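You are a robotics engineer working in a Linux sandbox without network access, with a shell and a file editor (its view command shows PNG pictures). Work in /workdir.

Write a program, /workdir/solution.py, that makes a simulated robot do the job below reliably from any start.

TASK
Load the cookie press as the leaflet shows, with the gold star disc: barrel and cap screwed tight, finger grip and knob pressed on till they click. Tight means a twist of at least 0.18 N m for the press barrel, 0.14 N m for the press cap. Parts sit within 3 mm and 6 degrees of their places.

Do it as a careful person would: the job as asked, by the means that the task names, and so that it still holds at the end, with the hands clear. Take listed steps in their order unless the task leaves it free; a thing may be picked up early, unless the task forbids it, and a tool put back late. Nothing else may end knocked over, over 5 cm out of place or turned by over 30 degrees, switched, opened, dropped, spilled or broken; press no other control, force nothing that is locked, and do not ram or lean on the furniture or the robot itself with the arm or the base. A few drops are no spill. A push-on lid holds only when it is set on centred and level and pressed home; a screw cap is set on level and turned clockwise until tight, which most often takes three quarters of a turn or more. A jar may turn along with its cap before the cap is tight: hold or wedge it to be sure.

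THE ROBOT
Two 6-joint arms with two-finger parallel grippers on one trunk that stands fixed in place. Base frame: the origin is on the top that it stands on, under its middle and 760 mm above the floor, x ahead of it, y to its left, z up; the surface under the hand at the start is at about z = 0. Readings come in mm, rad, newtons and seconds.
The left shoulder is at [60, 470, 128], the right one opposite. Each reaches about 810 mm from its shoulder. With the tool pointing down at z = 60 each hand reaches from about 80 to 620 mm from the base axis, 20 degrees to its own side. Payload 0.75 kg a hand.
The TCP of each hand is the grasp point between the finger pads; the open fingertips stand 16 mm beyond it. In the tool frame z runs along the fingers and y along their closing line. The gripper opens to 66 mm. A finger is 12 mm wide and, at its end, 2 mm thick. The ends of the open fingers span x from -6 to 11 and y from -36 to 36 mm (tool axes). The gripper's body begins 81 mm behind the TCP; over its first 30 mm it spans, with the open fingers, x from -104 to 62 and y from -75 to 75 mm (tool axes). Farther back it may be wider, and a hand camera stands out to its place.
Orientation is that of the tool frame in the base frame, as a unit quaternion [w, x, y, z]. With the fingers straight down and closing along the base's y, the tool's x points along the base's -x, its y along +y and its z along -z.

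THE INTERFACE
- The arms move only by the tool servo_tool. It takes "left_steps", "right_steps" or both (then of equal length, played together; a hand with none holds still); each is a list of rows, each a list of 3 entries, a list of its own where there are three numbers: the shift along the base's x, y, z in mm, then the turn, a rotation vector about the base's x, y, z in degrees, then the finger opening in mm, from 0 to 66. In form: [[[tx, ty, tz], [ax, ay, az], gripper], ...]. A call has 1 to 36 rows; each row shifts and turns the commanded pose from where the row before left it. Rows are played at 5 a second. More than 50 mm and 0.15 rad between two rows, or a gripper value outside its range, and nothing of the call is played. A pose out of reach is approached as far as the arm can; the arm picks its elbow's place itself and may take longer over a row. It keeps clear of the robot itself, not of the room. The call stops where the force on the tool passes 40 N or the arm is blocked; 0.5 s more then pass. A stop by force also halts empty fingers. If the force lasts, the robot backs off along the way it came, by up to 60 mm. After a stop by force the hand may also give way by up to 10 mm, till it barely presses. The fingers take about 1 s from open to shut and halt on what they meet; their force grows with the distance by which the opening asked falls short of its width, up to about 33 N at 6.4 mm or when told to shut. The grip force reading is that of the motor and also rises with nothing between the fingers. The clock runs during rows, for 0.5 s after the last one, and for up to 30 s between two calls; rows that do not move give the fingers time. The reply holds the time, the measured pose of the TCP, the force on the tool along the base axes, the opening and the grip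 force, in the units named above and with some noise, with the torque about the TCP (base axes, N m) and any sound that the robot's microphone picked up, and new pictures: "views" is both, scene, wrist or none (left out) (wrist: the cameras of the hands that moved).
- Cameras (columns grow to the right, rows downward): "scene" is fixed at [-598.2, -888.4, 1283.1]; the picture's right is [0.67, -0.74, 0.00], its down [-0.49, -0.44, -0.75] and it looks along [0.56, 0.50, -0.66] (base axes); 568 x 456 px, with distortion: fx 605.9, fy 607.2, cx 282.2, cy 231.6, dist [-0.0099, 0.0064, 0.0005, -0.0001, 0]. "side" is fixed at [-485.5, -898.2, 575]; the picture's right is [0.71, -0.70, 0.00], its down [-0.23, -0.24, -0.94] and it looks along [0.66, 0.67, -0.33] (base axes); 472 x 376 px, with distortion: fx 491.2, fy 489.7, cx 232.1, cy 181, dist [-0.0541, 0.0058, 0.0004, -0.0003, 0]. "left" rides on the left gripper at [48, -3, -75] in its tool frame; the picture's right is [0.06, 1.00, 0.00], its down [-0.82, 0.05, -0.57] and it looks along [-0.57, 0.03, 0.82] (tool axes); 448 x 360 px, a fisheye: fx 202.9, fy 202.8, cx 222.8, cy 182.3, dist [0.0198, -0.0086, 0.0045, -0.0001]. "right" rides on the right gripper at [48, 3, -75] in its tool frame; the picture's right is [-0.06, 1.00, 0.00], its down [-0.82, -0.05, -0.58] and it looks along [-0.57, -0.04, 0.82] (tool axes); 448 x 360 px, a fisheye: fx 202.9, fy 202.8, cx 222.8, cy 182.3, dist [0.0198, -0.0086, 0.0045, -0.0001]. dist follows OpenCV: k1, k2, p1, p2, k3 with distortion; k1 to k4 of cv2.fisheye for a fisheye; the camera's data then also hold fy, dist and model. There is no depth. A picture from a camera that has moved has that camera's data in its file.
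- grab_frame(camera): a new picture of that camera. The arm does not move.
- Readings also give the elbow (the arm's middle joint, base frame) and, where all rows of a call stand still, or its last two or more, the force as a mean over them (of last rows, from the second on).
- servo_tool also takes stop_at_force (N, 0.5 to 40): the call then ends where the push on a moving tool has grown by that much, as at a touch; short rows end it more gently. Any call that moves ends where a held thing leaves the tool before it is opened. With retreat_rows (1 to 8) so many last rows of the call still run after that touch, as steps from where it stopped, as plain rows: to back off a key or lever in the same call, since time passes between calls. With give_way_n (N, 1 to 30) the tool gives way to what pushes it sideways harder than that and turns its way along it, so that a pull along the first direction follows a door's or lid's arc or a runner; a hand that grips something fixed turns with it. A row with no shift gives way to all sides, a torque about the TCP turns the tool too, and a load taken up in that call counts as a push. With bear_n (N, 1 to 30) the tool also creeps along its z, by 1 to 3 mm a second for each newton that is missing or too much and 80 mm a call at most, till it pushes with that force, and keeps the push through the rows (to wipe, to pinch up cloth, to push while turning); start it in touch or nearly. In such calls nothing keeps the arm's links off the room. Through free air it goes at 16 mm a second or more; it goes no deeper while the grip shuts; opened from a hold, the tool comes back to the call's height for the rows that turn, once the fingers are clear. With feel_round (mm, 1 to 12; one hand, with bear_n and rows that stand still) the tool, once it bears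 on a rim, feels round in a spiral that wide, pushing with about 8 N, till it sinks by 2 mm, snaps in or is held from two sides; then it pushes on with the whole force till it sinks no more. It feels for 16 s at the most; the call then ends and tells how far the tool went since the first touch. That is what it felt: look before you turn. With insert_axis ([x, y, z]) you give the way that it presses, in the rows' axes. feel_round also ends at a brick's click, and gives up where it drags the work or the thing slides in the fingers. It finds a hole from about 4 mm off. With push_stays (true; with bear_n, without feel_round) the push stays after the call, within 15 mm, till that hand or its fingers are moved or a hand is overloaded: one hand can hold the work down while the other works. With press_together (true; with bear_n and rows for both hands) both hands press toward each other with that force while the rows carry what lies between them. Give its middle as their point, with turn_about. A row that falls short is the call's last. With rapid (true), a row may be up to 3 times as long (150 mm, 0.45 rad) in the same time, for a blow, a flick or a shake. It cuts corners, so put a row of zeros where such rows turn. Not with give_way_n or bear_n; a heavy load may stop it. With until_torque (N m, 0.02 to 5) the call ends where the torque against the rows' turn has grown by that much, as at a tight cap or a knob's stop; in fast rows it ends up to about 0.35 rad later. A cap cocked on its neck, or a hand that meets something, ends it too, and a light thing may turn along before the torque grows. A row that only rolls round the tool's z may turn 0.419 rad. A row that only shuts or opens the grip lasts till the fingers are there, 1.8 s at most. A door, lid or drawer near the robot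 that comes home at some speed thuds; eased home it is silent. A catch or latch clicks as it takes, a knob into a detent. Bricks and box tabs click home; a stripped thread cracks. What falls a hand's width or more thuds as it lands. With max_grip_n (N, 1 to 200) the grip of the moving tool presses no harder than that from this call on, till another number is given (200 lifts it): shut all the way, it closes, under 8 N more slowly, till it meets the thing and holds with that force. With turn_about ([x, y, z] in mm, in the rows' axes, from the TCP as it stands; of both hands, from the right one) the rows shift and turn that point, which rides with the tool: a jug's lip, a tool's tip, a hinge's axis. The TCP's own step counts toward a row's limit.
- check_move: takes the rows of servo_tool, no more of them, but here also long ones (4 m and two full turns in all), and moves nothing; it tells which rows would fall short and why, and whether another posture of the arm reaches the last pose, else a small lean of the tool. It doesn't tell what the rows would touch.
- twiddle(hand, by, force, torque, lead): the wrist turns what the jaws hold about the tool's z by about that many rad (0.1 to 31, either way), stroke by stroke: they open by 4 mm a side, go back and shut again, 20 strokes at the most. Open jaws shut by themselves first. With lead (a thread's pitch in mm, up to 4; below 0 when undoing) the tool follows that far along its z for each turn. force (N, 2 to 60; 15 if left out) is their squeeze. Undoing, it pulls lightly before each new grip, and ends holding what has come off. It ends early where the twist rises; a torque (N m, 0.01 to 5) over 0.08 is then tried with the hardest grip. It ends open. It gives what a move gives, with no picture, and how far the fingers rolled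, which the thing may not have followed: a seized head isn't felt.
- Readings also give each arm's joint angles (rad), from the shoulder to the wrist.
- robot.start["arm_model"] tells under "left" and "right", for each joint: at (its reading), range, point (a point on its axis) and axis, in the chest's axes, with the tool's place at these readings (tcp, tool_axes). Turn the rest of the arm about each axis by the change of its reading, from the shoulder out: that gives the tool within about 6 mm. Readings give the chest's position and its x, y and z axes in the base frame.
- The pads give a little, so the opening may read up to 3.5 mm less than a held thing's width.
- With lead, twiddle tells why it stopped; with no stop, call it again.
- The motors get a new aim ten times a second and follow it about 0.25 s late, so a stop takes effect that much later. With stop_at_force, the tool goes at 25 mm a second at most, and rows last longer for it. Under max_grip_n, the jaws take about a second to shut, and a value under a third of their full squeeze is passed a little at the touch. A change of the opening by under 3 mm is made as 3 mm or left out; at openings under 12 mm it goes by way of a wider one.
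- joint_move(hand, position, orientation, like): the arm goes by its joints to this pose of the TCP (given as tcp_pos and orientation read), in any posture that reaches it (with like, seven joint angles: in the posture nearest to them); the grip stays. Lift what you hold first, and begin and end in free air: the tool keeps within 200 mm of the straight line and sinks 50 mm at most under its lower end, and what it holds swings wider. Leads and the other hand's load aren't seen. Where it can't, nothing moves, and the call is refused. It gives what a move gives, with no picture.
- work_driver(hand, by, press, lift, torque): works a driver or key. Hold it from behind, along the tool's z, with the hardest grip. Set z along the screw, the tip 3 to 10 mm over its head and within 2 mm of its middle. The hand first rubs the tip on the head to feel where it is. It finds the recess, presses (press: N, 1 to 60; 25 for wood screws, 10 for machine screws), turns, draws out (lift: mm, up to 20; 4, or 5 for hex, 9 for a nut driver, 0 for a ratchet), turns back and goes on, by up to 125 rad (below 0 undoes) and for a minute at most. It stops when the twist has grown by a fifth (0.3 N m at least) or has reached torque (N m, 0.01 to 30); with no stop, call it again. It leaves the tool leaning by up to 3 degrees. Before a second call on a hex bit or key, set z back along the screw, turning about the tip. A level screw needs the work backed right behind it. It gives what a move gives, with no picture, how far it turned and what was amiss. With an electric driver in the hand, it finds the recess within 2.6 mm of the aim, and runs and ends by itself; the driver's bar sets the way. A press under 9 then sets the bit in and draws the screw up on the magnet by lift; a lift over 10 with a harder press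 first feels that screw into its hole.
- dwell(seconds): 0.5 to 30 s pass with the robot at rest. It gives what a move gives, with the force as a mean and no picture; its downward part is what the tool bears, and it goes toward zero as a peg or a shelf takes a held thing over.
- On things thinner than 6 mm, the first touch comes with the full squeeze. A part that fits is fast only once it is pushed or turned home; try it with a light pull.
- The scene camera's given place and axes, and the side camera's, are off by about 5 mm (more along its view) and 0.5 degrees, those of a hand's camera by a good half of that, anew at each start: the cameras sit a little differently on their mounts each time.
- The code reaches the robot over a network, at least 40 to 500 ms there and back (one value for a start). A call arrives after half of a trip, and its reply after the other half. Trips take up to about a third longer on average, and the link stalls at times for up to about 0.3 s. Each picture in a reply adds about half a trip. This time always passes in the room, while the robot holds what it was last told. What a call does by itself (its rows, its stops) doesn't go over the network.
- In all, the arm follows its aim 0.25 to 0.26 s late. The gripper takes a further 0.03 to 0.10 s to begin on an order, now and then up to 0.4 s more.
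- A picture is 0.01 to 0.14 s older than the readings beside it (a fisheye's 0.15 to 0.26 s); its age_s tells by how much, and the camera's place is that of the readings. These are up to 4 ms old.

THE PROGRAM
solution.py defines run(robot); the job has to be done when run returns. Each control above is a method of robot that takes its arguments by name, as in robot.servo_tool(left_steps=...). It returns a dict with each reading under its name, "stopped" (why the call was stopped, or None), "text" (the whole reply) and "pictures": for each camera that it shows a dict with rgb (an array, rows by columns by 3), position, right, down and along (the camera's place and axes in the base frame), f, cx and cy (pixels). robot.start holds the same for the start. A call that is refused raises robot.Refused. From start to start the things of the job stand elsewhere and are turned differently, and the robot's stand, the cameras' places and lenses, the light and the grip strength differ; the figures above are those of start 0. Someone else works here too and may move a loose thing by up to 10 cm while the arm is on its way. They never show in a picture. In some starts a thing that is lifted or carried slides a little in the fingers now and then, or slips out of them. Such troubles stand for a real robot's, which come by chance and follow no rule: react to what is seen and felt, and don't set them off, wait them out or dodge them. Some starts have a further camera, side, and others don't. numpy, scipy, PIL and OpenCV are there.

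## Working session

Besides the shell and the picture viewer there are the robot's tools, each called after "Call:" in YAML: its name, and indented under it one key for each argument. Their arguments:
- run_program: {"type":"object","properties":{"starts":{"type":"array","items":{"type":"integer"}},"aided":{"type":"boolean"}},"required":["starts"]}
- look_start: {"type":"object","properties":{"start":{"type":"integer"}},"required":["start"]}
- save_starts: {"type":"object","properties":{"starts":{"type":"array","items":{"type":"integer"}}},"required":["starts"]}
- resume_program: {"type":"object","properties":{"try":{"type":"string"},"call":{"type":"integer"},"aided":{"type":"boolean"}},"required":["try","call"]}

Start 0 reads:
time: 0.0
left_tcp_pos: [403.1, 391.8, 257.8]
left_orientation: [-0.008, -0.002, 1.0, 0.003]
left_ft_force: [0.0, -0.1, 0.1]
left_wrist_torque: [-0.05, -0.02, -0.02]
left_gripper_width: 65.9
left_gripper_force: 0.1
left_joint angles: [0.225, -0.009, 0.0, 1.482, -0.003, 1.686, 0.229]
left_elbow: [116.1, 457.0, 427.8]
right_tcp_pos: [287.9, -12.5, 224.2]
right_orientation: [-0.005, -0.003, 1.0, -0.007]
right_ft_force: [0.4, 1.2, 1.0]
right_wrist_torque: [-0.07, 0.03, -0.02]
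right_gripper_width: 65.9
right_gripper_force: 0.1
right_joint angles: [1.107, 0.653, 0.0, 0.6, 0.003, 1.908, 1.101]
right_elbow: [163.1, -265.0, 330.0]
chest position: [0.0, -0.0, 128.2]
chest axes: [[1.0, 0.0004, 0.0], [-0.0004, 1.0, 0.0], [0.0, 0.0, 1.0]]
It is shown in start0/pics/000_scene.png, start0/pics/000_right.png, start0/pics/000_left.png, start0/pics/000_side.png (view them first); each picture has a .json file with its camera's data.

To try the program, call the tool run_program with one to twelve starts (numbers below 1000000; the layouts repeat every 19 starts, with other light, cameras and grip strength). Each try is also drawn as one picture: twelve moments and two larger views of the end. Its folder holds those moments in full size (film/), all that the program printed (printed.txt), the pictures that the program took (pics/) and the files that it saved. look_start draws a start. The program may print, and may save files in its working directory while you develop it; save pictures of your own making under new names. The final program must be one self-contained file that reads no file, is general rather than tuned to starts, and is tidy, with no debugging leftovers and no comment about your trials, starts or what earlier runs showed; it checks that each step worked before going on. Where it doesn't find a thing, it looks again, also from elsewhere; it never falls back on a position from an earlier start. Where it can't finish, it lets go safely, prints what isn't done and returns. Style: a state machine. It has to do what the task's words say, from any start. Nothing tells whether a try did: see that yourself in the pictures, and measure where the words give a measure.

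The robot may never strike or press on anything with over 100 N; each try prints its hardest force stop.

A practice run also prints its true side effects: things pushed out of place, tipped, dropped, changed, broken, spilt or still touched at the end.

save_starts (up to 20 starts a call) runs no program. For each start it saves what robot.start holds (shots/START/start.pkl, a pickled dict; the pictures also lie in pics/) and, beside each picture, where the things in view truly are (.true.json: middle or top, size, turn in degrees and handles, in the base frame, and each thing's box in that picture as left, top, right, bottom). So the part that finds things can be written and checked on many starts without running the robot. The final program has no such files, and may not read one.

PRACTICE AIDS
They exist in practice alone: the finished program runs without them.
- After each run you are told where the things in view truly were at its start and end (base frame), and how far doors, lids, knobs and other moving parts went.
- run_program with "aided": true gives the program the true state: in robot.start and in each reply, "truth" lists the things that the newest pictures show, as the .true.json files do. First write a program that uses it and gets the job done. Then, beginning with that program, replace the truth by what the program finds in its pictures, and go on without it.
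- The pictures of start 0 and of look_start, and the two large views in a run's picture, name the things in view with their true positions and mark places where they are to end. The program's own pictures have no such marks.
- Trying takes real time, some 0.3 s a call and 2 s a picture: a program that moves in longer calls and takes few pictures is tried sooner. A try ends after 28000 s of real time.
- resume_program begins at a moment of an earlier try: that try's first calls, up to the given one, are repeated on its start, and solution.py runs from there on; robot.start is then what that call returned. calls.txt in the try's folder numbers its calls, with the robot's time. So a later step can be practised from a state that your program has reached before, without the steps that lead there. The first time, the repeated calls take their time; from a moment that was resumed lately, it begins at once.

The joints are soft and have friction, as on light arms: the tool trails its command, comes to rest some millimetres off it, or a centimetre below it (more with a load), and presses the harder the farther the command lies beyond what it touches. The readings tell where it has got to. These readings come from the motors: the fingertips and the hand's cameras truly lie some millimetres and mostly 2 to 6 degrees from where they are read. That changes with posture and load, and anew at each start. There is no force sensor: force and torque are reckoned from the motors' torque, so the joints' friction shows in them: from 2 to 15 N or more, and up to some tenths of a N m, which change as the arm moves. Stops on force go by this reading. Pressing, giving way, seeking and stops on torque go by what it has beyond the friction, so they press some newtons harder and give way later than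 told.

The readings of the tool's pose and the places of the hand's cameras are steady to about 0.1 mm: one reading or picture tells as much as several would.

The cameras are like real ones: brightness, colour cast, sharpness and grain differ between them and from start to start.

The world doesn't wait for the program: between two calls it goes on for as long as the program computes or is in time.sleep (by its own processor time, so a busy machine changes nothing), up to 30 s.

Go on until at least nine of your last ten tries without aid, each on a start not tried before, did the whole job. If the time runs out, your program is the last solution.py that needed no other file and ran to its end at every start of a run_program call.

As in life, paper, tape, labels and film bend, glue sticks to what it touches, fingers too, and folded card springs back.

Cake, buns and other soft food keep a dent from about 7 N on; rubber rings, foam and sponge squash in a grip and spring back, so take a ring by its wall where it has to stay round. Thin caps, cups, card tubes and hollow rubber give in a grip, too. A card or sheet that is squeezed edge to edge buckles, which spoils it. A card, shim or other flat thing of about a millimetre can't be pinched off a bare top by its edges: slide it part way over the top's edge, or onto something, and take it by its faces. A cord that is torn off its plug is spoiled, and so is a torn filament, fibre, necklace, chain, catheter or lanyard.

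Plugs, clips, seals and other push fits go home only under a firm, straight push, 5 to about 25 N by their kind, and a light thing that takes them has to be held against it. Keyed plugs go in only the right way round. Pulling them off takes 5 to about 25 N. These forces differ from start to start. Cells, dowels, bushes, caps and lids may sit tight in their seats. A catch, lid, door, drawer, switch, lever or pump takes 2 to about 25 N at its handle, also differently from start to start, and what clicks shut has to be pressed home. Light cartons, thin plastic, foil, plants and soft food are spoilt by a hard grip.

```bash
cd /workdir; ls -laR . | head -60; nproc; free -g; python3 -c "import cv2, numpy, scipy; print(cv2.__version__, numpy.__version__, scipy.__version__)"; pip list 2>/dev/null
```

```text
.:
total 16
drwxr-xr-x  4 agent agent 4096 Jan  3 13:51 .
drwxr-xr-x 22 root  root  4096 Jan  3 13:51 ..
drwxr-xr-x  2 agent agent 4096 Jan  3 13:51 pics
drwxr-xr-x  3 agent agent 4096 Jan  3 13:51 start0

./pics:
total 8
drwxr-xr-x 2 agent agent 4096 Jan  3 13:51 .
drwxr-xr-x 4 agent agent 4096 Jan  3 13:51 ..

./start0:
total 12
drwxr-xr-x 3 agent agent 4096 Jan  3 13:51 .
drwxr-xr-x 4 agent agent 4096 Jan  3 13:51 ..
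drwxr-xr-x 2 agent agent 4096 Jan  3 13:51 pics

./start0/pics:
total 1144
drwxr-xr-x 2 agent agent   4096 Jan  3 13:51 .
drwxr-xr-x 3 agent agent   4096 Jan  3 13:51 ..
-rw-r--r-- 1 agent agent    271 Jan  1  1970 000_left.json
-rw-r--r-- 1 agent agent 241000 Jan  1  1970 000_left.png
-rw-r--r-- 1 agent agent    272 Jan  1  1970 000_right.json
-rw-r--r-- 1 agent agent 211669 Jan  1  1970 000_right.png
-rw-r--r-- 1 agent agent    276 Jan  1  1970 000_scene.json
-rw-r--r-- 1 agent agent 393326 Jan  1  1970 000_scene.png
-rw-r--r-- 1 agent agent    275 Jan  1  1970 000_side.json
-rw-r--r-- 1 agent agent 294061 Jan  1  1970 000_side.png
2
               total        used        free      shared  buff/cache   available
Mem:               3           0           3           0           0           3
Swap:              0           0           0
4.12.0 2.3.5 1.16.1
```

View /workdir/start0/pics/000_scene.png

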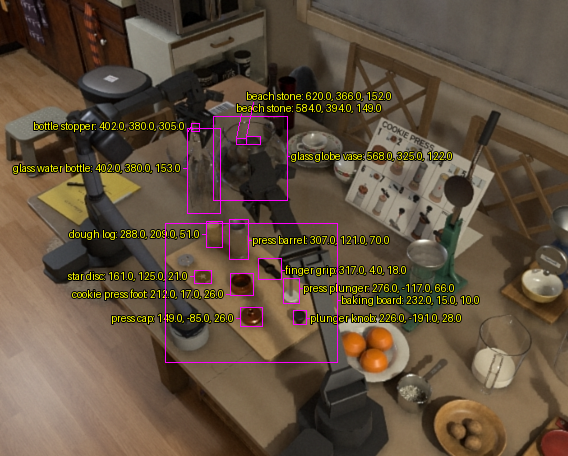

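View /workdir/start0/pics/000_right.png

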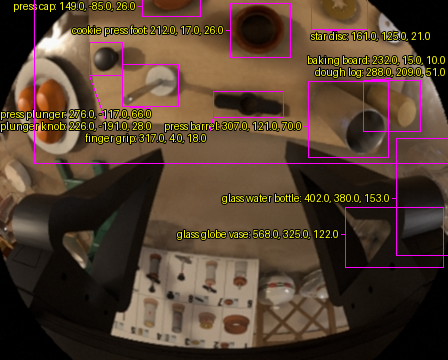

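View /workdir/start0/pics/000_left.png

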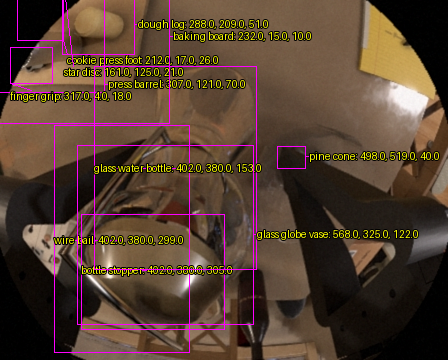

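View /workdir/start0/pics/000_side.png

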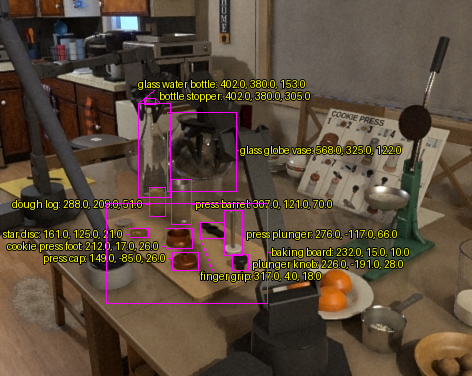

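Call:
save_starts:
  starts: [0,1,2,3,4,5,6,7,8,9,10,11,12,13,14,15,16,17,18]

```text
shots/0: start.pkl, pics/000_scene.true.json, pics/000_right.true.json, pics/000_left.true.json, pics/000_side.true.json
shots/1: start.pkl, pics/000_scene.true.json, pics/000_right.true.json, pics/000_left.true.json, pics/000_side.true.json
shots/2: start.pkl, pics/000_scene.true.json, pics/000_right.true.json, pics/000_left.true.json, pics/000_side.true.json
shots/3: start.pkl, pics/000_scene.true.json, pics/000_right.true.json, pics/000_left.true.json, pics/000_side.true.json
shots/4: start.pkl, pics/000_scene.true.json, pics/000_right.true.json, pics/000_left.true.json, pics/000_side.true.json
shots/5: start.pkl, pics/000_scene.true.json, pics/000_right.true.json, pics/000_left.true.json, pics/000_side.true.json
shots/6: start.pkl, pics/000_scene.true.json, pics/000_right.true.json, pics/000_left.true.json, pics/000_side.true.json
shots/7: start.pkl, pics/000_scene.true.json, pics/000_right.true.json, pics/000_left.true.json, pics/000_side.true.json
shots/8: start.pkl, pics/000_scene.true.json, pics/000_right.true.json, pics/000_left.true.json, pics/000_side.true.json
shots/9: start.pkl, pics/000_scene.true.json, pics/000_right.true.json, pics/000_left.true.json, pics/000_side.true.json
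shots/10: start.pkl, pics/000_scene.true.json, pics/000_right.true.json, pics/000_left.true.json, pics/000_side.true.json
shots/11: start.pkl, pics/000_scene.true.json, pics/000_right.true.json, pics/000_left.true.json, pics/000_side.true.json
shots/12: start.pkl, pics/000_scene.true.json, pics/000_right.true.json, pics/000_left.true.json, pics/000_side.true.json
shots/13: start.pkl, pics/000_scene.true.json, pics/000_right.true.json, pics/000_left.true.json, pics/000_side.true.json
shots/14: start.pkl, pics/000_scene.true.json, pics/000_right.true.json, pics/000_left.true.json, pics/000_side.true.json
shots/15: start.pkl, pics/000_scene.true.json, pics/000_right.true.json, pics/000_left.true.json, pics/000_side.true.json
shots/16: start.pkl, pics/000_scene.true.json, pics/000_right.true.json, pics/000_left.true.json, pics/000_side.true.json
shots/17: start.pkl, pics/000_scene.true.json, pics/000_right.true.json, pics/000_left.true.json, pics/000_side.true.json
shots/18: start.pkl, pics/000_scene.true.json, pics/000_right.true.json, pics/000_left.true.json, pics/000_side.true.json
```

```bash
cd /workdir; cat start0/pics/*.json; ls shots/0 shots/0/pics; cat shots/0/pics/*scene.true.json
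```

```text
{"position": [358.1, 388.6, 334.8], "right": [-0.0638, 0.998, 0.0075], "down": [0.8251, 0.0486, 0.5629], "along": [0.5614, 0.0422, -0.8265], "f": 202.9, "cx": 222.8, "cy": 182.3, "fy": 202.8, "dist": [0.0198, -0.0086, 0.0045, -0.0001], "model": "fisheye", "age_s": 0.195}{"position": [241.1, -9.5, 300.7], "right": [0.0526, 0.9985, -0.015], "down": [0.8219, -0.0348, 0.5686], "along": [0.5672, -0.0422, -0.8225], "f": 202.9, "cx": 222.8, "cy": 182.3, "fy": 202.8, "dist": [0.0198, -0.0086, 0.0045, -0.0001], "model": "fisheye", "age_s": 0.184}{"position": [-598.2, -888.4, 1283.1], "right": [0.6703, -0.7421, 0.0], "down": [-0.489, -0.4417, -0.7522], "along": [0.5582, 0.5042, -0.6589], "f": 605.9, "cx": 282.2, "cy": 231.6, "fy": 607.2, "dist": [-0.0099, 0.0064, 0.0005, -0.0001, 0], "model": "radial", "age_s": 0.057}{"position": [-485.5, -898.2, 575.0], "right": [0.7135, -0.7007, 0.0], "down": [-0.2333, -0.2375, -0.943], "along": [0.6607, 0.6728, -0.3329], "f": 491.2, "cx": 232.1, "cy": 181.0, "fy": 489.7, "dist": [-0.0541, 0.0058, 0.0004, -0.0003, 0], "model": "radial", "age_s": 0.039}shots/0:
pics
start.pkl

shots/0/pics:
000_left.json
000_left.png
000_left.true.json
000_right.json
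000_right.png
000_right.true.json
000_scene.json
000_scene.png
000_scene.true.json
000_side.json
000_side.png
000_side.true.json
{"time_s": 0.0, "things": [{"name": "cookie press foot", "centre": [212.0, 17.0, 26.0], "size": [68.0, 68.0, 27.0], "yaw": -97.0, "tilt": 0, "foot_top_z": [12.0, 39.0], "box": [230, 273, 253, 295]}, {"name": "star disc", "centre": [161.0, 125.0, 21.0], "size": [49.0, 49.0, 2.0], "yaw": -97.0, "tilt": 0, "foot_top_z": [20.0, 22.0], "box": [194, 270, 211, 283]}, {"name": "dough log", "centre": [288.0, 209.0, 51.0], "size": [42.0, 42.0, 78.0], "yaw": -97.0, "tilt": 0, "foot_top_z": [12.0, 90.0], "box": [206, 221, 222, 247]}, {"name": "press plunger", "centre": [276.0, -117.0, 66.0], "size": [45.0, 45.0, 108.0], "yaw": -97.0, "tilt": 0, "foot_top_z": [12.0, 120.0], "box": [283, 278, 299, 303]}, {"name": "press barrel", "centre": [307.0, 121.0, 70.0], "size": [51.0, 51.0, 115.0], "yaw": -97.0, "tilt": 0, "foot_top_z": [12.0, 127.0], "box": [229, 219, 248, 259]}, {"name": "press cap", "centre": [149.0, -85.0, 26.0], "size": [58.0, 58.0, 28.0], "yaw": -97.0, "tilt": 0, "foot_top_z": [12.0, 40.0], "box": [240, 307, 262, 326]}, {"name": "finger grip", "centre": [317.0, 4.0, 18.0], "size": [96.0, 33.0, 11.0], "yaw": -97.0, "tilt": 0, "foot_top_z": [12.0, 23.0], "box": [258, 258, 281, 279]}, {"name": "plunger knob", "centre": [226.0, -191.0, 28.0], "size": [36.0, 36.0, 32.0], "yaw": -97.0, "tilt": 0, "foot_top_z": [12.0, 44.0], "box": [293, 310, 306, 324]}, {"name": "wire bail", "centre": [402.0, 380.0, 299.0], "handles": [[402.0, 380.0, 320.0]], "moves": "turns", "axis": [0.97, 0.25, 0.0], "pivot": [402.0, 380.0, 267.0], "now": 0.0, "shut_open": [0.0, 115.0]}, {"name": "bottle stopper", "centre": [402.0, 380.0, 305.0], "size": [34.0, 34.0, 27.0], "yaw":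 15.0, "tilt": 0, "foot_top_z": [291.0, 318.0], "box": [191, 123, 199, 131]}, {"name": "glass water bottle", "centre": [402.0, 380.0, 153.0], "size": [86.0, 86.0, 305.0], "yaw": 15.0, "tilt": 0, "foot_top_z": [0.0, 305.0], "box": [187, 128, 220, 213]}, {"name": "beach stone", "centre": [584.0, 394.0, 149.0], "size": [51.0, 48.0, 39.0], "yaw": -57.0, "tilt": 12, "foot_top_z": [123.0, 174.0], "box": [236, 138, 246, 144]}, {"name": "baking board", "centre": [232.0, 15.0, 10.0], "size": [500.0, 260.0, 20.0], "yaw": -97.0, "tilt": 0, "foot_top_z": [0.0, 20.0], "box": [165, 223, 337, 362]}, {"name": "glass globe vase", "centre": [568.0, 325.0, 122.0], "size": [246.0, 240.0, 245.0], "yaw": -5.0, "tilt": 0, "foot_top_z": [0.0, 245.0], "box": [213, 116, 287, 200]}, {"name": "beach stone", "centre": [620.0, 366.0, 152.0], "size": [52.0, 51.0, 35.0], "yaw": -174.0, "tilt": 42, "foot_top_z": [115.0, 189.0], "box": [246, 136, 260, 144]}, {"name": "pine cone", "centre": [498.0, 519.0, 40.0], "size": [52.0, 52.0, 64.0], "yaw": -5.0, "tilt": 0, "foot_top_z": [8.0, 72.0]}]}
```

```bash
cd /workdir; mkdir -p v; cat > show.py <<'E'
import sys, cv2, numpy as np
def crop(p, box, s):
    im=cv2.imread(p); x0,y0,x1,y1=box
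    return cv2.resize(im[y0:y1,x0:x1],None,fx=s,fy=s,interpolation=cv2.INTER_CUBIC)
E
python3 -c "
from show import *
a=crop('shots/0/pics/000_scene.png',(330,100,520,290),5)
cv2.imwrite('v/a.png',a)
a=crop('shots/0/pics/000_scene.png',(150,190,350,380),5)
cv2.imwrite('v/b.png',a)
a=crop('shots/0/pics/000_right.png',(0,0,448,360),2.5)
cv2.imwrite('v/c.png',a)
import pickle
d=pickle.load(open('shots/0/start.pkl','rb'))
for k,v in d.items():
    if k!='pictures': print(k,v)
print({k:{a:(b if a!='rgb' else b.shape) for a,b in v.items()} for k,v in d['pictures'].items()})
"
```

```text
stopped None
text time: 0.0
left_tcp_pos: [403.1, 391.8, 257.8]
left_orientation: [-0.008, -0.002, 1.0, 0.003]
left_ft_force: [0.0, -0.1, 0.1]
left_wrist_torque: [-0.05, -0.02, -0.02]
left_gripper_width: 65.9
left_gripper_force: 0.1
left_joint angles: [0.225, -0.009, 0.0, 1.482, -0.003, 1.686, 0.229]
left_elbow: [116.1, 457.0, 427.8]
right_tcp_pos: [287.9, -12.5, 224.2]
right_orientation: [-0.005, -0.003, 1.0, -0.007]
right_ft_force: [0.4, 1.2, 1.0]
right_wrist_torque: [-0.07, 0.03, -0.02]
right_gripper_width: 65.9
right_gripper_force: 0.1
right_joint angles: [1.107, 0.653, 0.0, 0.6, 0.003, 1.908, 1.101]
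right_elbow: [163.1, -265.0, 330.0]
chest position: [0.0, -0.0, 128.2]
chest axes: [[1.0, 0.0004, 0.0], [-0.0004, 1.0, 0.0], [0.0, 0.0, 1.0]]
time 0.0
left_tcp_pos [403.1, 391.8, 257.8]
left_orientation [-0.008, -0.002, 1.0, 0.003]
left_ft_force [0.0, -0.1, 0.1]
left_wrist_torque [-0.05, -0.02, -0.02]
left_gripper_width 65.9
left_gripper_force 0.1
left_joint angles [0.225, -0.009, 0.0, 1.482, -0.003, 1.686, 0.229]
left_elbow [116.1, 457.0, 427.8]
right_tcp_pos [287.9, -12.5, 224.2]
right_orientation [-0.005, -0.003, 1.0, -0.007]
right_ft_force [0.4, 1.2, 1.0]
right_wrist_torque [-0.07, 0.03, -0.02]
right_gripper_width 65.9
right_gripper_force 0.1
right_joint angles [1.107, 0.653, 0.0, 0.6, 0.003, 1.908, 1.101]
right_elbow [163.1, -265.0, 330.0]
chest position [0.0, -0.0, 128.2]
chest axes [[1.0, 0.0004, 0.0], [-0.0004, 1.0, 0.0], [0.0, 0.0, 1.0]]
arm_model {'left': {'at': [0.22585, -0.00785, 0.0, 1.48196, -0.00262, 1.68599, 0.22794], 'range': [[-3.05433, 3.05433], [-1.81514, 1.22173], [0.0, 0.0], [0.03491, 3.10669], [-3.05433, 3.05433], [-1.8326, 2.19911], [-3.05433, 3.05433]], 'point': [[60.0, 470.0, -48.0], [60.0, 470.0, 0.0], [60.0, 470.0, 0.0], [115.7, 457.2, 300.5], [309.7, 412.6, 319.8], [406.8, 390.3, 329.5], [404.9, 391.0, 224.7]], 'axis': [[0.0, 0.0, -1.0], [0.2239, 0.9746, 0.0], [0.0, 0.0, 0.0], [0.2239, 0.9746, 0.0], [-0.9701, 0.2229, -0.0966], [0.2237, 0.9747, 0.0026], [0.0174, -0.0067, 0.9998]], 'slides': [False, False, False, False, False, False, False], 'tcp': [403.4, 391.7, 129.8], 'tool_axes': [[-0.9999, -0.0032, 0.0165], [-0.0031, 1.0, 0.0067], [-0.0166, 0.0067, -0.9998]]}, 'right': {'at': [1.10724, 0.65206, 0.0, 0.60057, 0.00332, 1.90695, 1.1013], 'range': [[-3.05433, 3.05433], [-1.81514, 1.22173], [0.0, 0.0], [0.03491, 3.10669], [-3.05433, 3.05433], [-1.8326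, 2.19911], [-3.05433, 3.05433]], 'point': [[60.0, -470.0, -48.0], [60.0, -470.0, 0.0], [60.0, -470.0, 0.0], [162.6, -264.8, 202.3], [247.5, -94.9, 264.9], [289.9, -9.9, 296.2], [288.8, -11.5, 191.4]], 'axis': [[0.0, 0.0, 1.0], [-0.8945, 0.4471, 0.0], [0.0, 0.0, 0.0], [-0.8945, 0.4471, 0.0], [0.4246, 0.8496, 0.3128], [-0.895, 0.4462, 0.0031], [-0.0108, -0.0147, -0.9998]], 'slides': [False, False, False, False, False, False, False], 'tcp': [287.9, -12.9, 96.4], 'tool_axes': [[-0.9999, -0.0062, 0.0101], [-0.0063, 0.9999, -0.0146], [-0.01, -0.0147, -0.9998]]}}
{'scene': {'position': array([-598.2, -888.4, 1283.1]), 'right': array([ 0.6703, -0.7421,  0.    ]), 'down': array([-0.489 , -0.4417, -0.7522]), 'along': array([ 0.5582,  0.5042, -0.6589]), 'f': 605.9, 'cx': 282.2, 'cy': 231.6, 'fy': 607.2, 'dist': array([-0.0099,  0.0064,  0.0005, -0.0001,  0.    ]), 'model': 'radial', 'age_s': 0.057, 'rgb': (456, 568, 3)}, 'right': {'position': array([241.1,  -9.5, 300.7]), 'right': array([ 0.0526,  0.9985, -0.015 ]), 'down': array([ 0.8219, -0.0348,  0.5686]), 'along': array([ 0.5672, -0.0422, -0.8225]), 'f': 202.9, 'cx': 222.8, 'cy': 182.3, 'fy': 202.8, 'dist': array([ 0.0198, -0.0086,  0.0045, -0.0001]), 'model': 'fisheye', 'age_s': 0.184, 'rgb': (360, 448, 3)}, 'left': {'position': array([358.1, 388.6, 334.8]), 'right': array([-0.0638,  0.998 ,  0.0075]), 'down': array([0.8251, 0.0486, 0.5629]), 'along': array([ 0.5614,  0.0422, -0.8265]), 'f': 202.9, 'cx': 222.8, 'cy': 182.3, 'fy': 202.8, 'dist': array([ 0.0198, -0.0086,  0.0045, -0.0001]), 'model': 'fisheye', 'age_s': 0.195, 'rgb': (360, 448, 3)}, 'side': {'position': array([-485.5, -898.2,  575. ]), 'right': array([ 0.7135, -0.7007,  0.    ]), 'down': array([-0.2333, -0.2375, -0.943 ]), 'along': array([ 0.6607,  0.6728, -0.3329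]), 'f': 491.2, 'cx': 232.1, 'cy': 181.0, 'fy': 489.7, 'dist': array([-0.0541,  0.0058,  0.0004, -0.0003,  0.    ]), 'model': 'radial', 'age_s': 0.039, 'rgb': (376, 472, 3)}}
```

View /workdir/v/a.png

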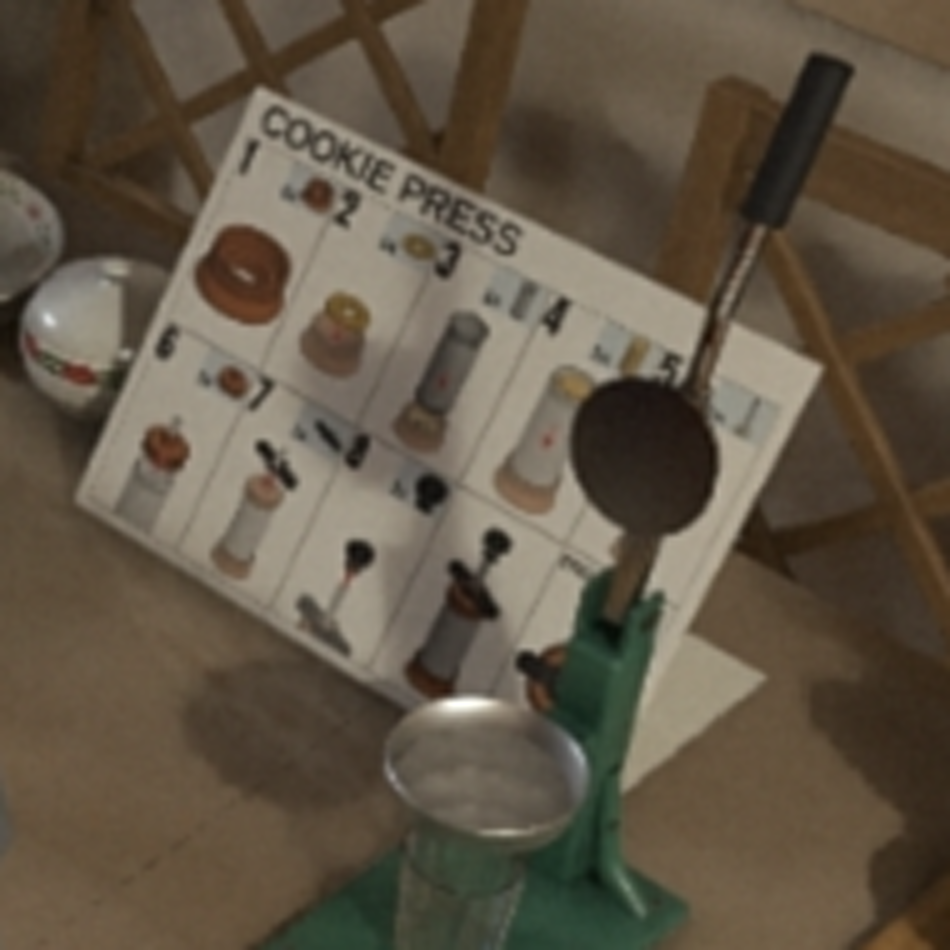

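View /workdir/v/b.png

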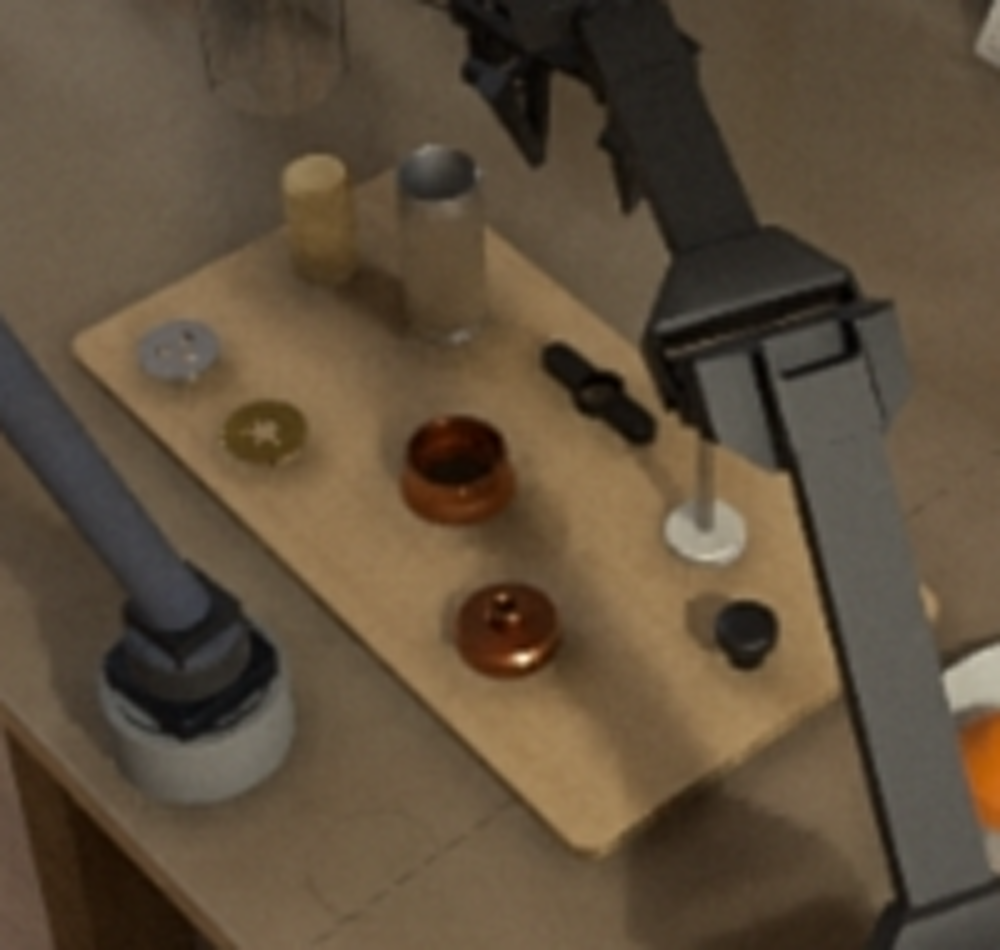

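View /workdir/v/c.png

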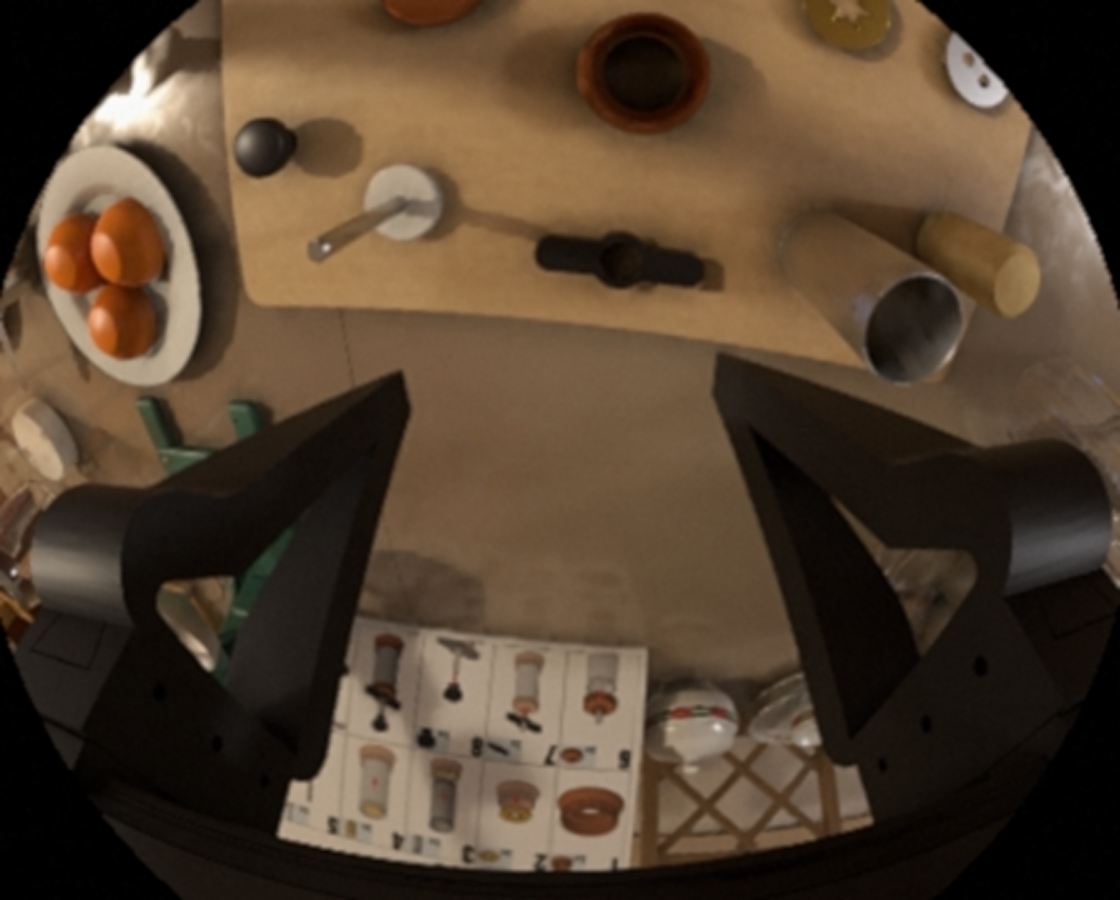

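```bash
cd /workdir; cat > truth.py <<'E'
import json,glob
def truth(s):
    T={}
    for f in glob.glob(f'shots/{s}/pics/*.true.json'):
        for t in json.load(open(f))['things']:
            T.setdefault(t['name'],t)
    return T
E
python3 -c "
from truth import *
import pickle
for s in range(19):
    T=truth(s)
    d=pickle.load(open(f'shots/{s}/start.pkl','rb'))
    print('---',s,d['left_tcp_pos'],d['right_tcp_pos'],list(d['pictures']), d['pictures']['scene']['position'], d['arm_model']['right']['point'][1], d['chest position'])
    for n,t in T.items():
        if 'size' in t and n not in ('beach stone',): print('   ',n,t['centre'],t['size'],t['yaw'])
" | head -150
python3 -c "
import cv2,numpy as np
ims=[cv2.imread(f'shots/{s}/pics/000_scene.png') for s in range(19)]
print([i.shape for i in ims])
ims=[cv2.resize(i,(568,456)) for i in ims]
cv2.imwrite('v/a.png',np.vstack([np.hstack(ims[1+3*r:4+3*r]) for r in range(3)]))
cv2.imwrite('v/b.png',np.vstack([np.hstack(ims[10+3*r:13+3*r]) for r in range(3)]))
"
```

```text
--- 0 [403.1, 391.8, 257.8] [287.9, -12.5, 224.2] ['scene', 'right', 'left', 'side'] [-598.2 -888.4 1283.1] [60.0, -470.0, 0.0] [0.0, -0.0, 128.2]
    cookie press foot [212.0, 17.0, 26.0] [68.0, 68.0, 27.0] -97.0
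    star disc [161.0, 125.0, 21.0] [49.0, 49.0, 2.0] -97.0
    dough log [288.0, 209.0, 51.0] [42.0, 42.0, 78.0] -97.0
    press plunger [276.0, -117.0, 66.0] [45.0, 45.0, 108.0] -97.0
    press barrel [307.0, 121.0, 70.0] [51.0, 51.0, 115.0] -97.0
    press cap [149.0, -85.0, 26.0] [58.0, 58.0, 28.0] -97.0
    finger grip [317.0, 4.0, 18.0] [96.0, 33.0, 11.0] -97.0
    plunger knob [226.0, -191.0, 28.0] [36.0, 36.0, 32.0] -97.0
    bottle stopper [402.0, 380.0, 305.0] [34.0, 34.0, 27.0] 15.0
    glass water bottle [402.0, 380.0, 153.0] [86.0, 86.0, 305.0] 15.0
    baking board [232.0, 15.0, 10.0] [500.0, 260.0, 20.0] -97.0
    glass globe vase [568.0, 325.0, 122.0] [246.0, 240.0, 245.0] -5.0
    pine cone [498.0, 519.0, 40.0] [52.0, 52.0, 64.0] -5.0
--- 1 [252.9, 375.3, 279.6] [396.3, -470.5, 274.6] ['scene', 'right', 'left', 'side'] [ 24.4 399.1 931.7] [60.0, -470.0, 0.0] [-0.2, 0.3, 128.0]
    cookie press foot [211.0, 62.0, 26.0] [68.0, 68.0, 27.0] -80.0
    star disc [130.0, 149.0, 21.0] [49.0, 49.0, 2.0] -80.0
    dough log [227.0, 267.0, 51.0] [42.0, 42.0, 78.0] -80.0
    press plunger [310.0, -48.0, 66.0] [45.0, 45.0, 108.0] -80.0
    press barrel [270.0, 188.0, 70.0] [51.0, 51.0, 115.0] -80.0
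    press cap [180.0, -55.0, 26.0] [58.0, 58.0, 28.0] -80.0
    finger grip [314.0, 79.0, 18.0] [96.0, 33.0, 11.0] -80.0
    plunger knob [284.0, -134.0, 28.0] [36.0, 36.0, 32.0] -80.0
    bottle stopper [307.0, 450.0, 305.0] [34.0, 34.0, 27.0] 28.0
    glass water bottle [307.0, 450.0, 153.0] [86.0, 86.0, 305.0] 28.0
    cup of rice [400.0, -491.0, 26.0] [165.0, 78.0, 52.0] 8.0
--- 2 [293.1, 298.4, 341.1] [395.3, -471.1, 203.3] ['scene', 'right', 'left', 'side'] [ 139.3 -682.   879.1] [60.0, -470.0, 0.0] [-0.1, 0.1, 128.1]
    cookie press foot [221.0, 48.0, 26.0] [68.0, 68.0, 27.0] -86.0
    star disc [148.0, 143.0, 21.0] [49.0, 49.0, 2.0] -86.0
    dough log [256.0, 251.0, 51.0] [42.0, 42.0, 78.0] -86.0
    press plunger [309.0, -71.0, 66.0] [45.0, 45.0, 108.0] -86.0
    press barrel [292.0, 168.0, 70.0] [51.0, 51.0, 115.0] -86.0
    press cap [179.0, -66.0, 26.0] [58.0, 58.0, 28.0] -86.0
    finger grip [325.0, 55.0, 18.0] [96.0, 33.0, 11.0] -86.0
    plunger knob [275.0, -154.0, 28.0] [36.0, 36.0, 32.0] -86.0
    bottle stopper [354.0, 442.0, 305.0] [34.0, 34.0, 27.0] 22.0
    cup of rice [339.0, -504.0, 26.0] [165.0, 78.0, 52.0] 2.0
    cream jug [501.0, -589.0, 73.0] [173.0, 120.0, 145.0] -158.0
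    orange half [304.0, -370.0, 28.0] [72.0, 72.0, 35.0] 2.0
    fruit plate [323.0, -334.0, 11.0] [210.0, 210.0, 22.0] 2.0
    walnut [301.0, -634.0, 23.0] [40.0, 32.0, 32.0] -148.0
--- 3 [248.8, 336.2, 260.1] [395.8, -470.6, 203.2] ['scene', 'right', 'left', 'side'] [  89.8 -557.3  932. ] [60.0, -470.0, 0.0] [0.2, -0.0, 127.9]
    cookie press foot [188.0, 47.0, 26.0] [68.0, 68.0, 27.0] -85.0
    star disc [116.0, 141.0, 21.0] [49.0, 49.0, 2.0] -85.0
    dough log [222.0, 250.0, 51.0] [42.0, 42.0, 78.0] -85.0
    press plunger [278.0, -72.0, 66.0] [45.0, 45.0, 108.0] -85.0
    press barrel [259.0, 168.0, 70.0] [51.0, 51.0, 115.0] -85.0
    press cap [147.0, -67.0, 26.0] [58.0, 58.0, 28.0] -85.0
    finger grip [293.0, 55.0, 18.0] [96.0, 33.0, 11.0] -85.0
    plunger knob [244.0, -155.0, 28.0] [36.0, 36.0, 32.0] -85.0
    bottle stopper [308.0, 406.0, 305.0] [34.0, 34.0, 27.0] 24.0
    glass water bottle [308.0, 406.0, 153.0] [86.0, 86.0, 305.0] 24.0
    orange half [350.0, -368.0, 28.0] [72.0, 72.0, 35.0] 4.0
    cup of rice [332.0, -540.0, 26.0] [165.0, 78.0, 52.0] 4.0
    cream jug [498.0, -618.0, 73.0] [173.0, 120.0, 145.0] -156.0
    fruit plate [310.0, -371.0, 11.0] [210.0, 210.0, 22.0] 4.0
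--- 4 [306.9, 326.5, 285.4] [394.9, -470.6, 203.1] ['scene', 'right', 'left', 'side'] [-191.1  497.5  753.3] [60.0, -470.0, 0.0] [0.1, -0.1, 128.0]
    cookie press foot [202.0, 104.0, 26.0] [68.0, 68.0, 27.0] -89.0
    star disc [136.0, 203.0, 21.0] [49.0, 49.0, 2.0] -89.0
    dough log [250.0, 305.0, 51.0] [42.0, 42.0, 78.0] -89.0
    press plunger [283.0, -20.0, 66.0] [45.0, 45.0, 108.0] -89.0
    press barrel [281.0, 220.0, 70.0] [51.0, 51.0, 115.0] -89.0
    press cap [153.0, -7.0, 26.0] [58.0, 58.0, 28.0] -89.0
    finger grip [307.0, 105.0, 18.0] [96.0, 33.0, 11.0] -89.0
    plunger knob [244.0, -101.0, 28.0] [36.0, 36.0, 32.0] -89.0
    bottle stopper [346.0, 463.0, 305.0] [34.0, 34.0, 27.0] 21.0
    cream jug [473.0, -570.0, 73.0] [173.0, 120.0, 145.0] -159.0
    cup of rice [312.0, -482.0, 26.0] [165.0, 78.0, 52.0] 1.0
    glass water bottle [346.0, 463.0, 153.0] [86.0, 86.0, 305.0] 21.0
    orange half [341.0, -312.0, 28.0] [72.0, 72.0, 35.0] 1.0
--- 5 [310.8, 279.8, 248.6] [287.3, -25.4, 224.9] ['scene', 'right', 'left', 'side'] [-258.9 -482.   719.1] [60.0, -470.0, 0.0] [0.0, 0.0, 127.9]
    cookie press foot [222.0, 36.0, 26.0] [68.0, 68.0, 27.0] -100.0
    star disc [176.0, 146.0, 21.0] [49.0, 49.0, 2.0] -100.0
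    dough log [307.0, 224.0, 51.0] [42.0, 42.0, 78.0] -100.0
    press plunger [279.0, -101.0, 66.0] [45.0, 45.0, 108.0] -100.0
    press barrel [321.0, 135.0, 70.0] [51.0, 51.0, 115.0] -100.0
    press cap [154.0, -64.0, 26.0] [58.0, 58.0, 28.0] -100.0
    finger grip [326.0, 17.0, 18.0] [96.0, 33.0, 11.0] -100.0
    plunger knob [225.0, -173.0, 28.0] [36.0, 36.0, 32.0] -100.0
    bottle stopper [421.0, 384.0, 305.0] [34.0, 34.0, 27.0] 13.0
    glass water bottle [421.0, 384.0, 153.0] [86.0, 86.0, 305.0] 13.0
    baking board [242.0, 32.0, 10.0] [500.0, 260.0, 20.0] -100.0
    clover disc [192.0, 234.0, 21.0] [49.0, 49.0, 2.0] -100.0
    glass globe vase [584.0, 323.0, 122.0] [246.0, 240.0, 245.0] -7.0
    orange half [254.0, -341.0, 28.0] [72.0, 72.0, 35.0] -7.0
    cut glass bowl [539.0, 543.0, 55.0] [200.0, 195.0, 111.0] -7.0
--- 6 [347.4, 476.1, 311.1] [395.4, -469.5, 203.5] ['scene', 'right', 'left', 'side'] [ 119.7 -595.1  872. ] [60.0, -470.0, 0.0] [-0.1, -0.0, 128.2]
    cookie press foot [222.0, 95.0, 26.0] [68.0, 68.0, 27.0] -84.0
    star disc [147.0, 188.0, 21.0] [49.0, 49.0, 2.0] -84.0
    dough log [251.0, 299.0, 51.0] [42.0, 42.0, 78.0] -84.0
    press plunger [315.0, -21.0, 66.0] [45.0, 45.0, 108.0] -84.0
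    press barrel [290.0, 218.0, 70.0] [51.0, 51.0, 115.0] -84.0
    press cap [184.0, -19.0, 26.0] [58.0, 58.0, 28.0] -84.0
    finger grip [327.0, 106.0, 18.0] [96.0, 33.0, 11.0] -84.0
    plunger knob [283.0, -104.0, 28.0] [36.0, 36.0, 32.0] -84.0
    bottle stopper [333.0, 463.0, 305.0] [34.0, 34.0, 27.0] 27.0
    cup of rice [401.0, -480.0, 26.0] [165.0, 78.0, 52.0] 7.0
    glass water bottle [333.0, 463.0, 153.0] [86.0, 86.0, 305.0] 27.0
    orange half [355.0, -350.0, 28.0] [72.0, 72.0, 35.0] 7.0
    walnut [375.0, -614.0, 23.0] [40.0, 32.0, 32.0] -143.0
--- 7 [312.4, 278.0, 252.3] [283.7, -54.2, 272.0] ['scene', 'right', 'left', 'side'] [-177.4 1039.6 1428.8] [60.0, -470.0, 0.0] [0.1, 0.0, 128.1]
    cookie press foot [209.0, 10.0, 26.0] [68.0, 68.0, 27.0] -96.0
    star disc [155.0, 117.0, 21.0] [49.0, 49.0, 2.0] -96.0
    dough log [281.0, 203.0, 51.0] [42.0, 42.0, 78.0] -96.0
    press plunger [274.0, -123.0, 66.0] [45.0, 45.0, 108.0] -96.0
    press barrel [301.0, 115.0, 70.0] [51.0, 51.0, 115.0] -96.0
    press cap [147.0, -94.0, 26.0] [58.0, 58.0, 28.0] -96.0
    finger grip [313.0, -2.0, 18.0] [96.0, 33.0, 11.0] -96.0
    plunger knob [226.0, -198.0, 28.0] [36.0, 36.0, 32.0] -96.0
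    bottle stopper [396.0, 378.0, 305.0] [34.0, 34.0, 27.0] 16.0
    glass water bottle [396.0, 378.0, 153.0] [86.0, 86.0, 305.0] 16.0
    baking board [229.0, 8.0, 10.0] [500.0, 260.0, 20.0] -96.0
    clover disc [165.0, 206.0, 21.0] [49.0, 49.0, 2.0] -96.0
--- 8 [296.3, 389.2, 272.4] [396.1, -469.6, 266.9] ['scene', 'right', 'left', 'side'] [-167.6  445.7  846.2] [60.0, -470.0, 0.0] [0.0, -0.0, 127.8]
    cookie press foot [188.0, 112.0, 26.0] [68.0, 68.0, 27.0] -79.0
    star disc [105.0, 198.0, 21.0] [49.0, 49.0, 2.0] -79.0
    dough log [199.0, 318.0, 51.0] [42.0, 42.0, 78.0] -79.0
    press plunger [290.0, 5.0, 66.0] [45.0, 45.0, 108.0] -79.0
    press barrel [245.0, 240.0, 70.0] [51.0, 51.0, 115.0] -79.0
    press cap [160.0, -5.0, 26.0] [58.0, 58.0, 28.0] -79.0
    finger grip [291.0, 132.0, 18.0] [96.0, 33.0, 11.0] -79.0
    plunger knob [266.0, -82.0, 28.0] [36.0, 36.0, 32.0] -79.0
    glass water bottle [287.0, 570.0, 135.0] [86.0, 86.0, 305.0] -22.0
    cup of rice [376.0, -441.0, 26.0] [165.0, 78.0, 52.0] 9.0
    glass globe vase [452.0, 487.0, 122.0] [246.0, 240.0, 245.0] 8.0
--- 9 [304.9, 287.2, 344.2] [395.1, -470.9, 202.7] ['scene', 'right', 'left', 'side'] [-122.6  495.5  745.8] [60.0, -470.0, 0.0] [0.1, 0.0, 128.0]
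    cookie press foot [223.0, 71.0, 26.0] [68.0, 68.0, 27.0] -92.0
    star disc [161.0, 173.0, 21.0] [49.0, 49.0, 2.0] -92.0
    dough log [279.0, 270.0, 51.0] [42.0, 42.0, 78.0] -92.0
    press plunger [300.0, -56.0, 66.0] [45.0, 45.0, 108.0] -92.0
    press barrel [306.0, 184.0, 70.0] [51.0, 51.0, 115.0] -92.0
    press cap [170.0, -37.0, 26.0] [58.0, 58.0, 28.0] -92.0
    finger grip [328.0, 68.0, 18.0] [96.0, 33.0, 11.0] -92.0
    plunger knob [258.0, -135.0, 28.0] [36.0, 36.0, 32.0] -92.0
    bottle stopper [367.0, 417.0, 305.0] [34.0, 34.0, 27.0] 22.0
    cup of rice [348.0, -529.0, 26.0] [165.0, 78.0, 52.0] 2.0
    orange half [314.0, -395.0, 28.0] [72.0, 72.0, 35.0] 2.0
    cream jug [510.0, -615.0, 73.0] [173.0, 120.0, 145.0] -158.0
    fruit plate [333.0, -360.0, 11.0] [210.0, 210.0, 22.0] 2.0
--- 10 [294.7, 376.0, 318.5] [395.1, -470.8, 202.6] ['scene', 'right', 'left', 'side'] [-142.8 -806.8 1098.3] [60.0, -470.0, 0.0] [-0.1, 0.0, 127.9]
    cookie press foot [180.0, 79.0, 26.0] [68.0, 68.0, 27.0] -90.0
    star disc [115.0, 179.0, 21.0] [49.0, 49.0, 2.0] -90.0
    dough log [230.0, 279.0, 51.0] [42.0, 42.0, 78.0] -90.0
    press plunger [260.0, -46.0, 66.0] [45.0, 45.0, 108.0] -90.0
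    press barrel [260.0, 194.0, 70.0] [51.0, 51.0, 115.0] -90.0
    press cap [130.0, -31.0, 26.0] [58.0, 58.0, 28.0] -90.0
    finger grip [285.0, 79.0, 18.0] [96.0, 33.0, 11.0] -90.0
    plunger knob [220.0, -126.0, 28.0] [36.0, 36.0, 32.0] -90.0
    bottle stopper [318.0, 473.0, 305.0] [34.0, 34.0, 27.0] 22.0
    cream jug [469.0, -557.0, 73.0] [173.0, 120.0, 145.0] -158.0
[(456, 568, 3), (456, 568, 3), (456, 568, 3), (456, 568, 3), (456, 568, 3), (456, 568, 3), (456, 568, 3), (456, 568, 3), (456, 568, 3), (456, 568, 3), (456, 568, 3), (456, 568, 3), (456, 568, 3), (456, 568, 3), (456, 568, 3), (456, 568, 3), (456, 568, 3), (456, 568, 3), (456, 568, 3)]Exception ignored on flushing sys.stdout:
BrokenPipeError: [Errno 32] Broken pipe
```

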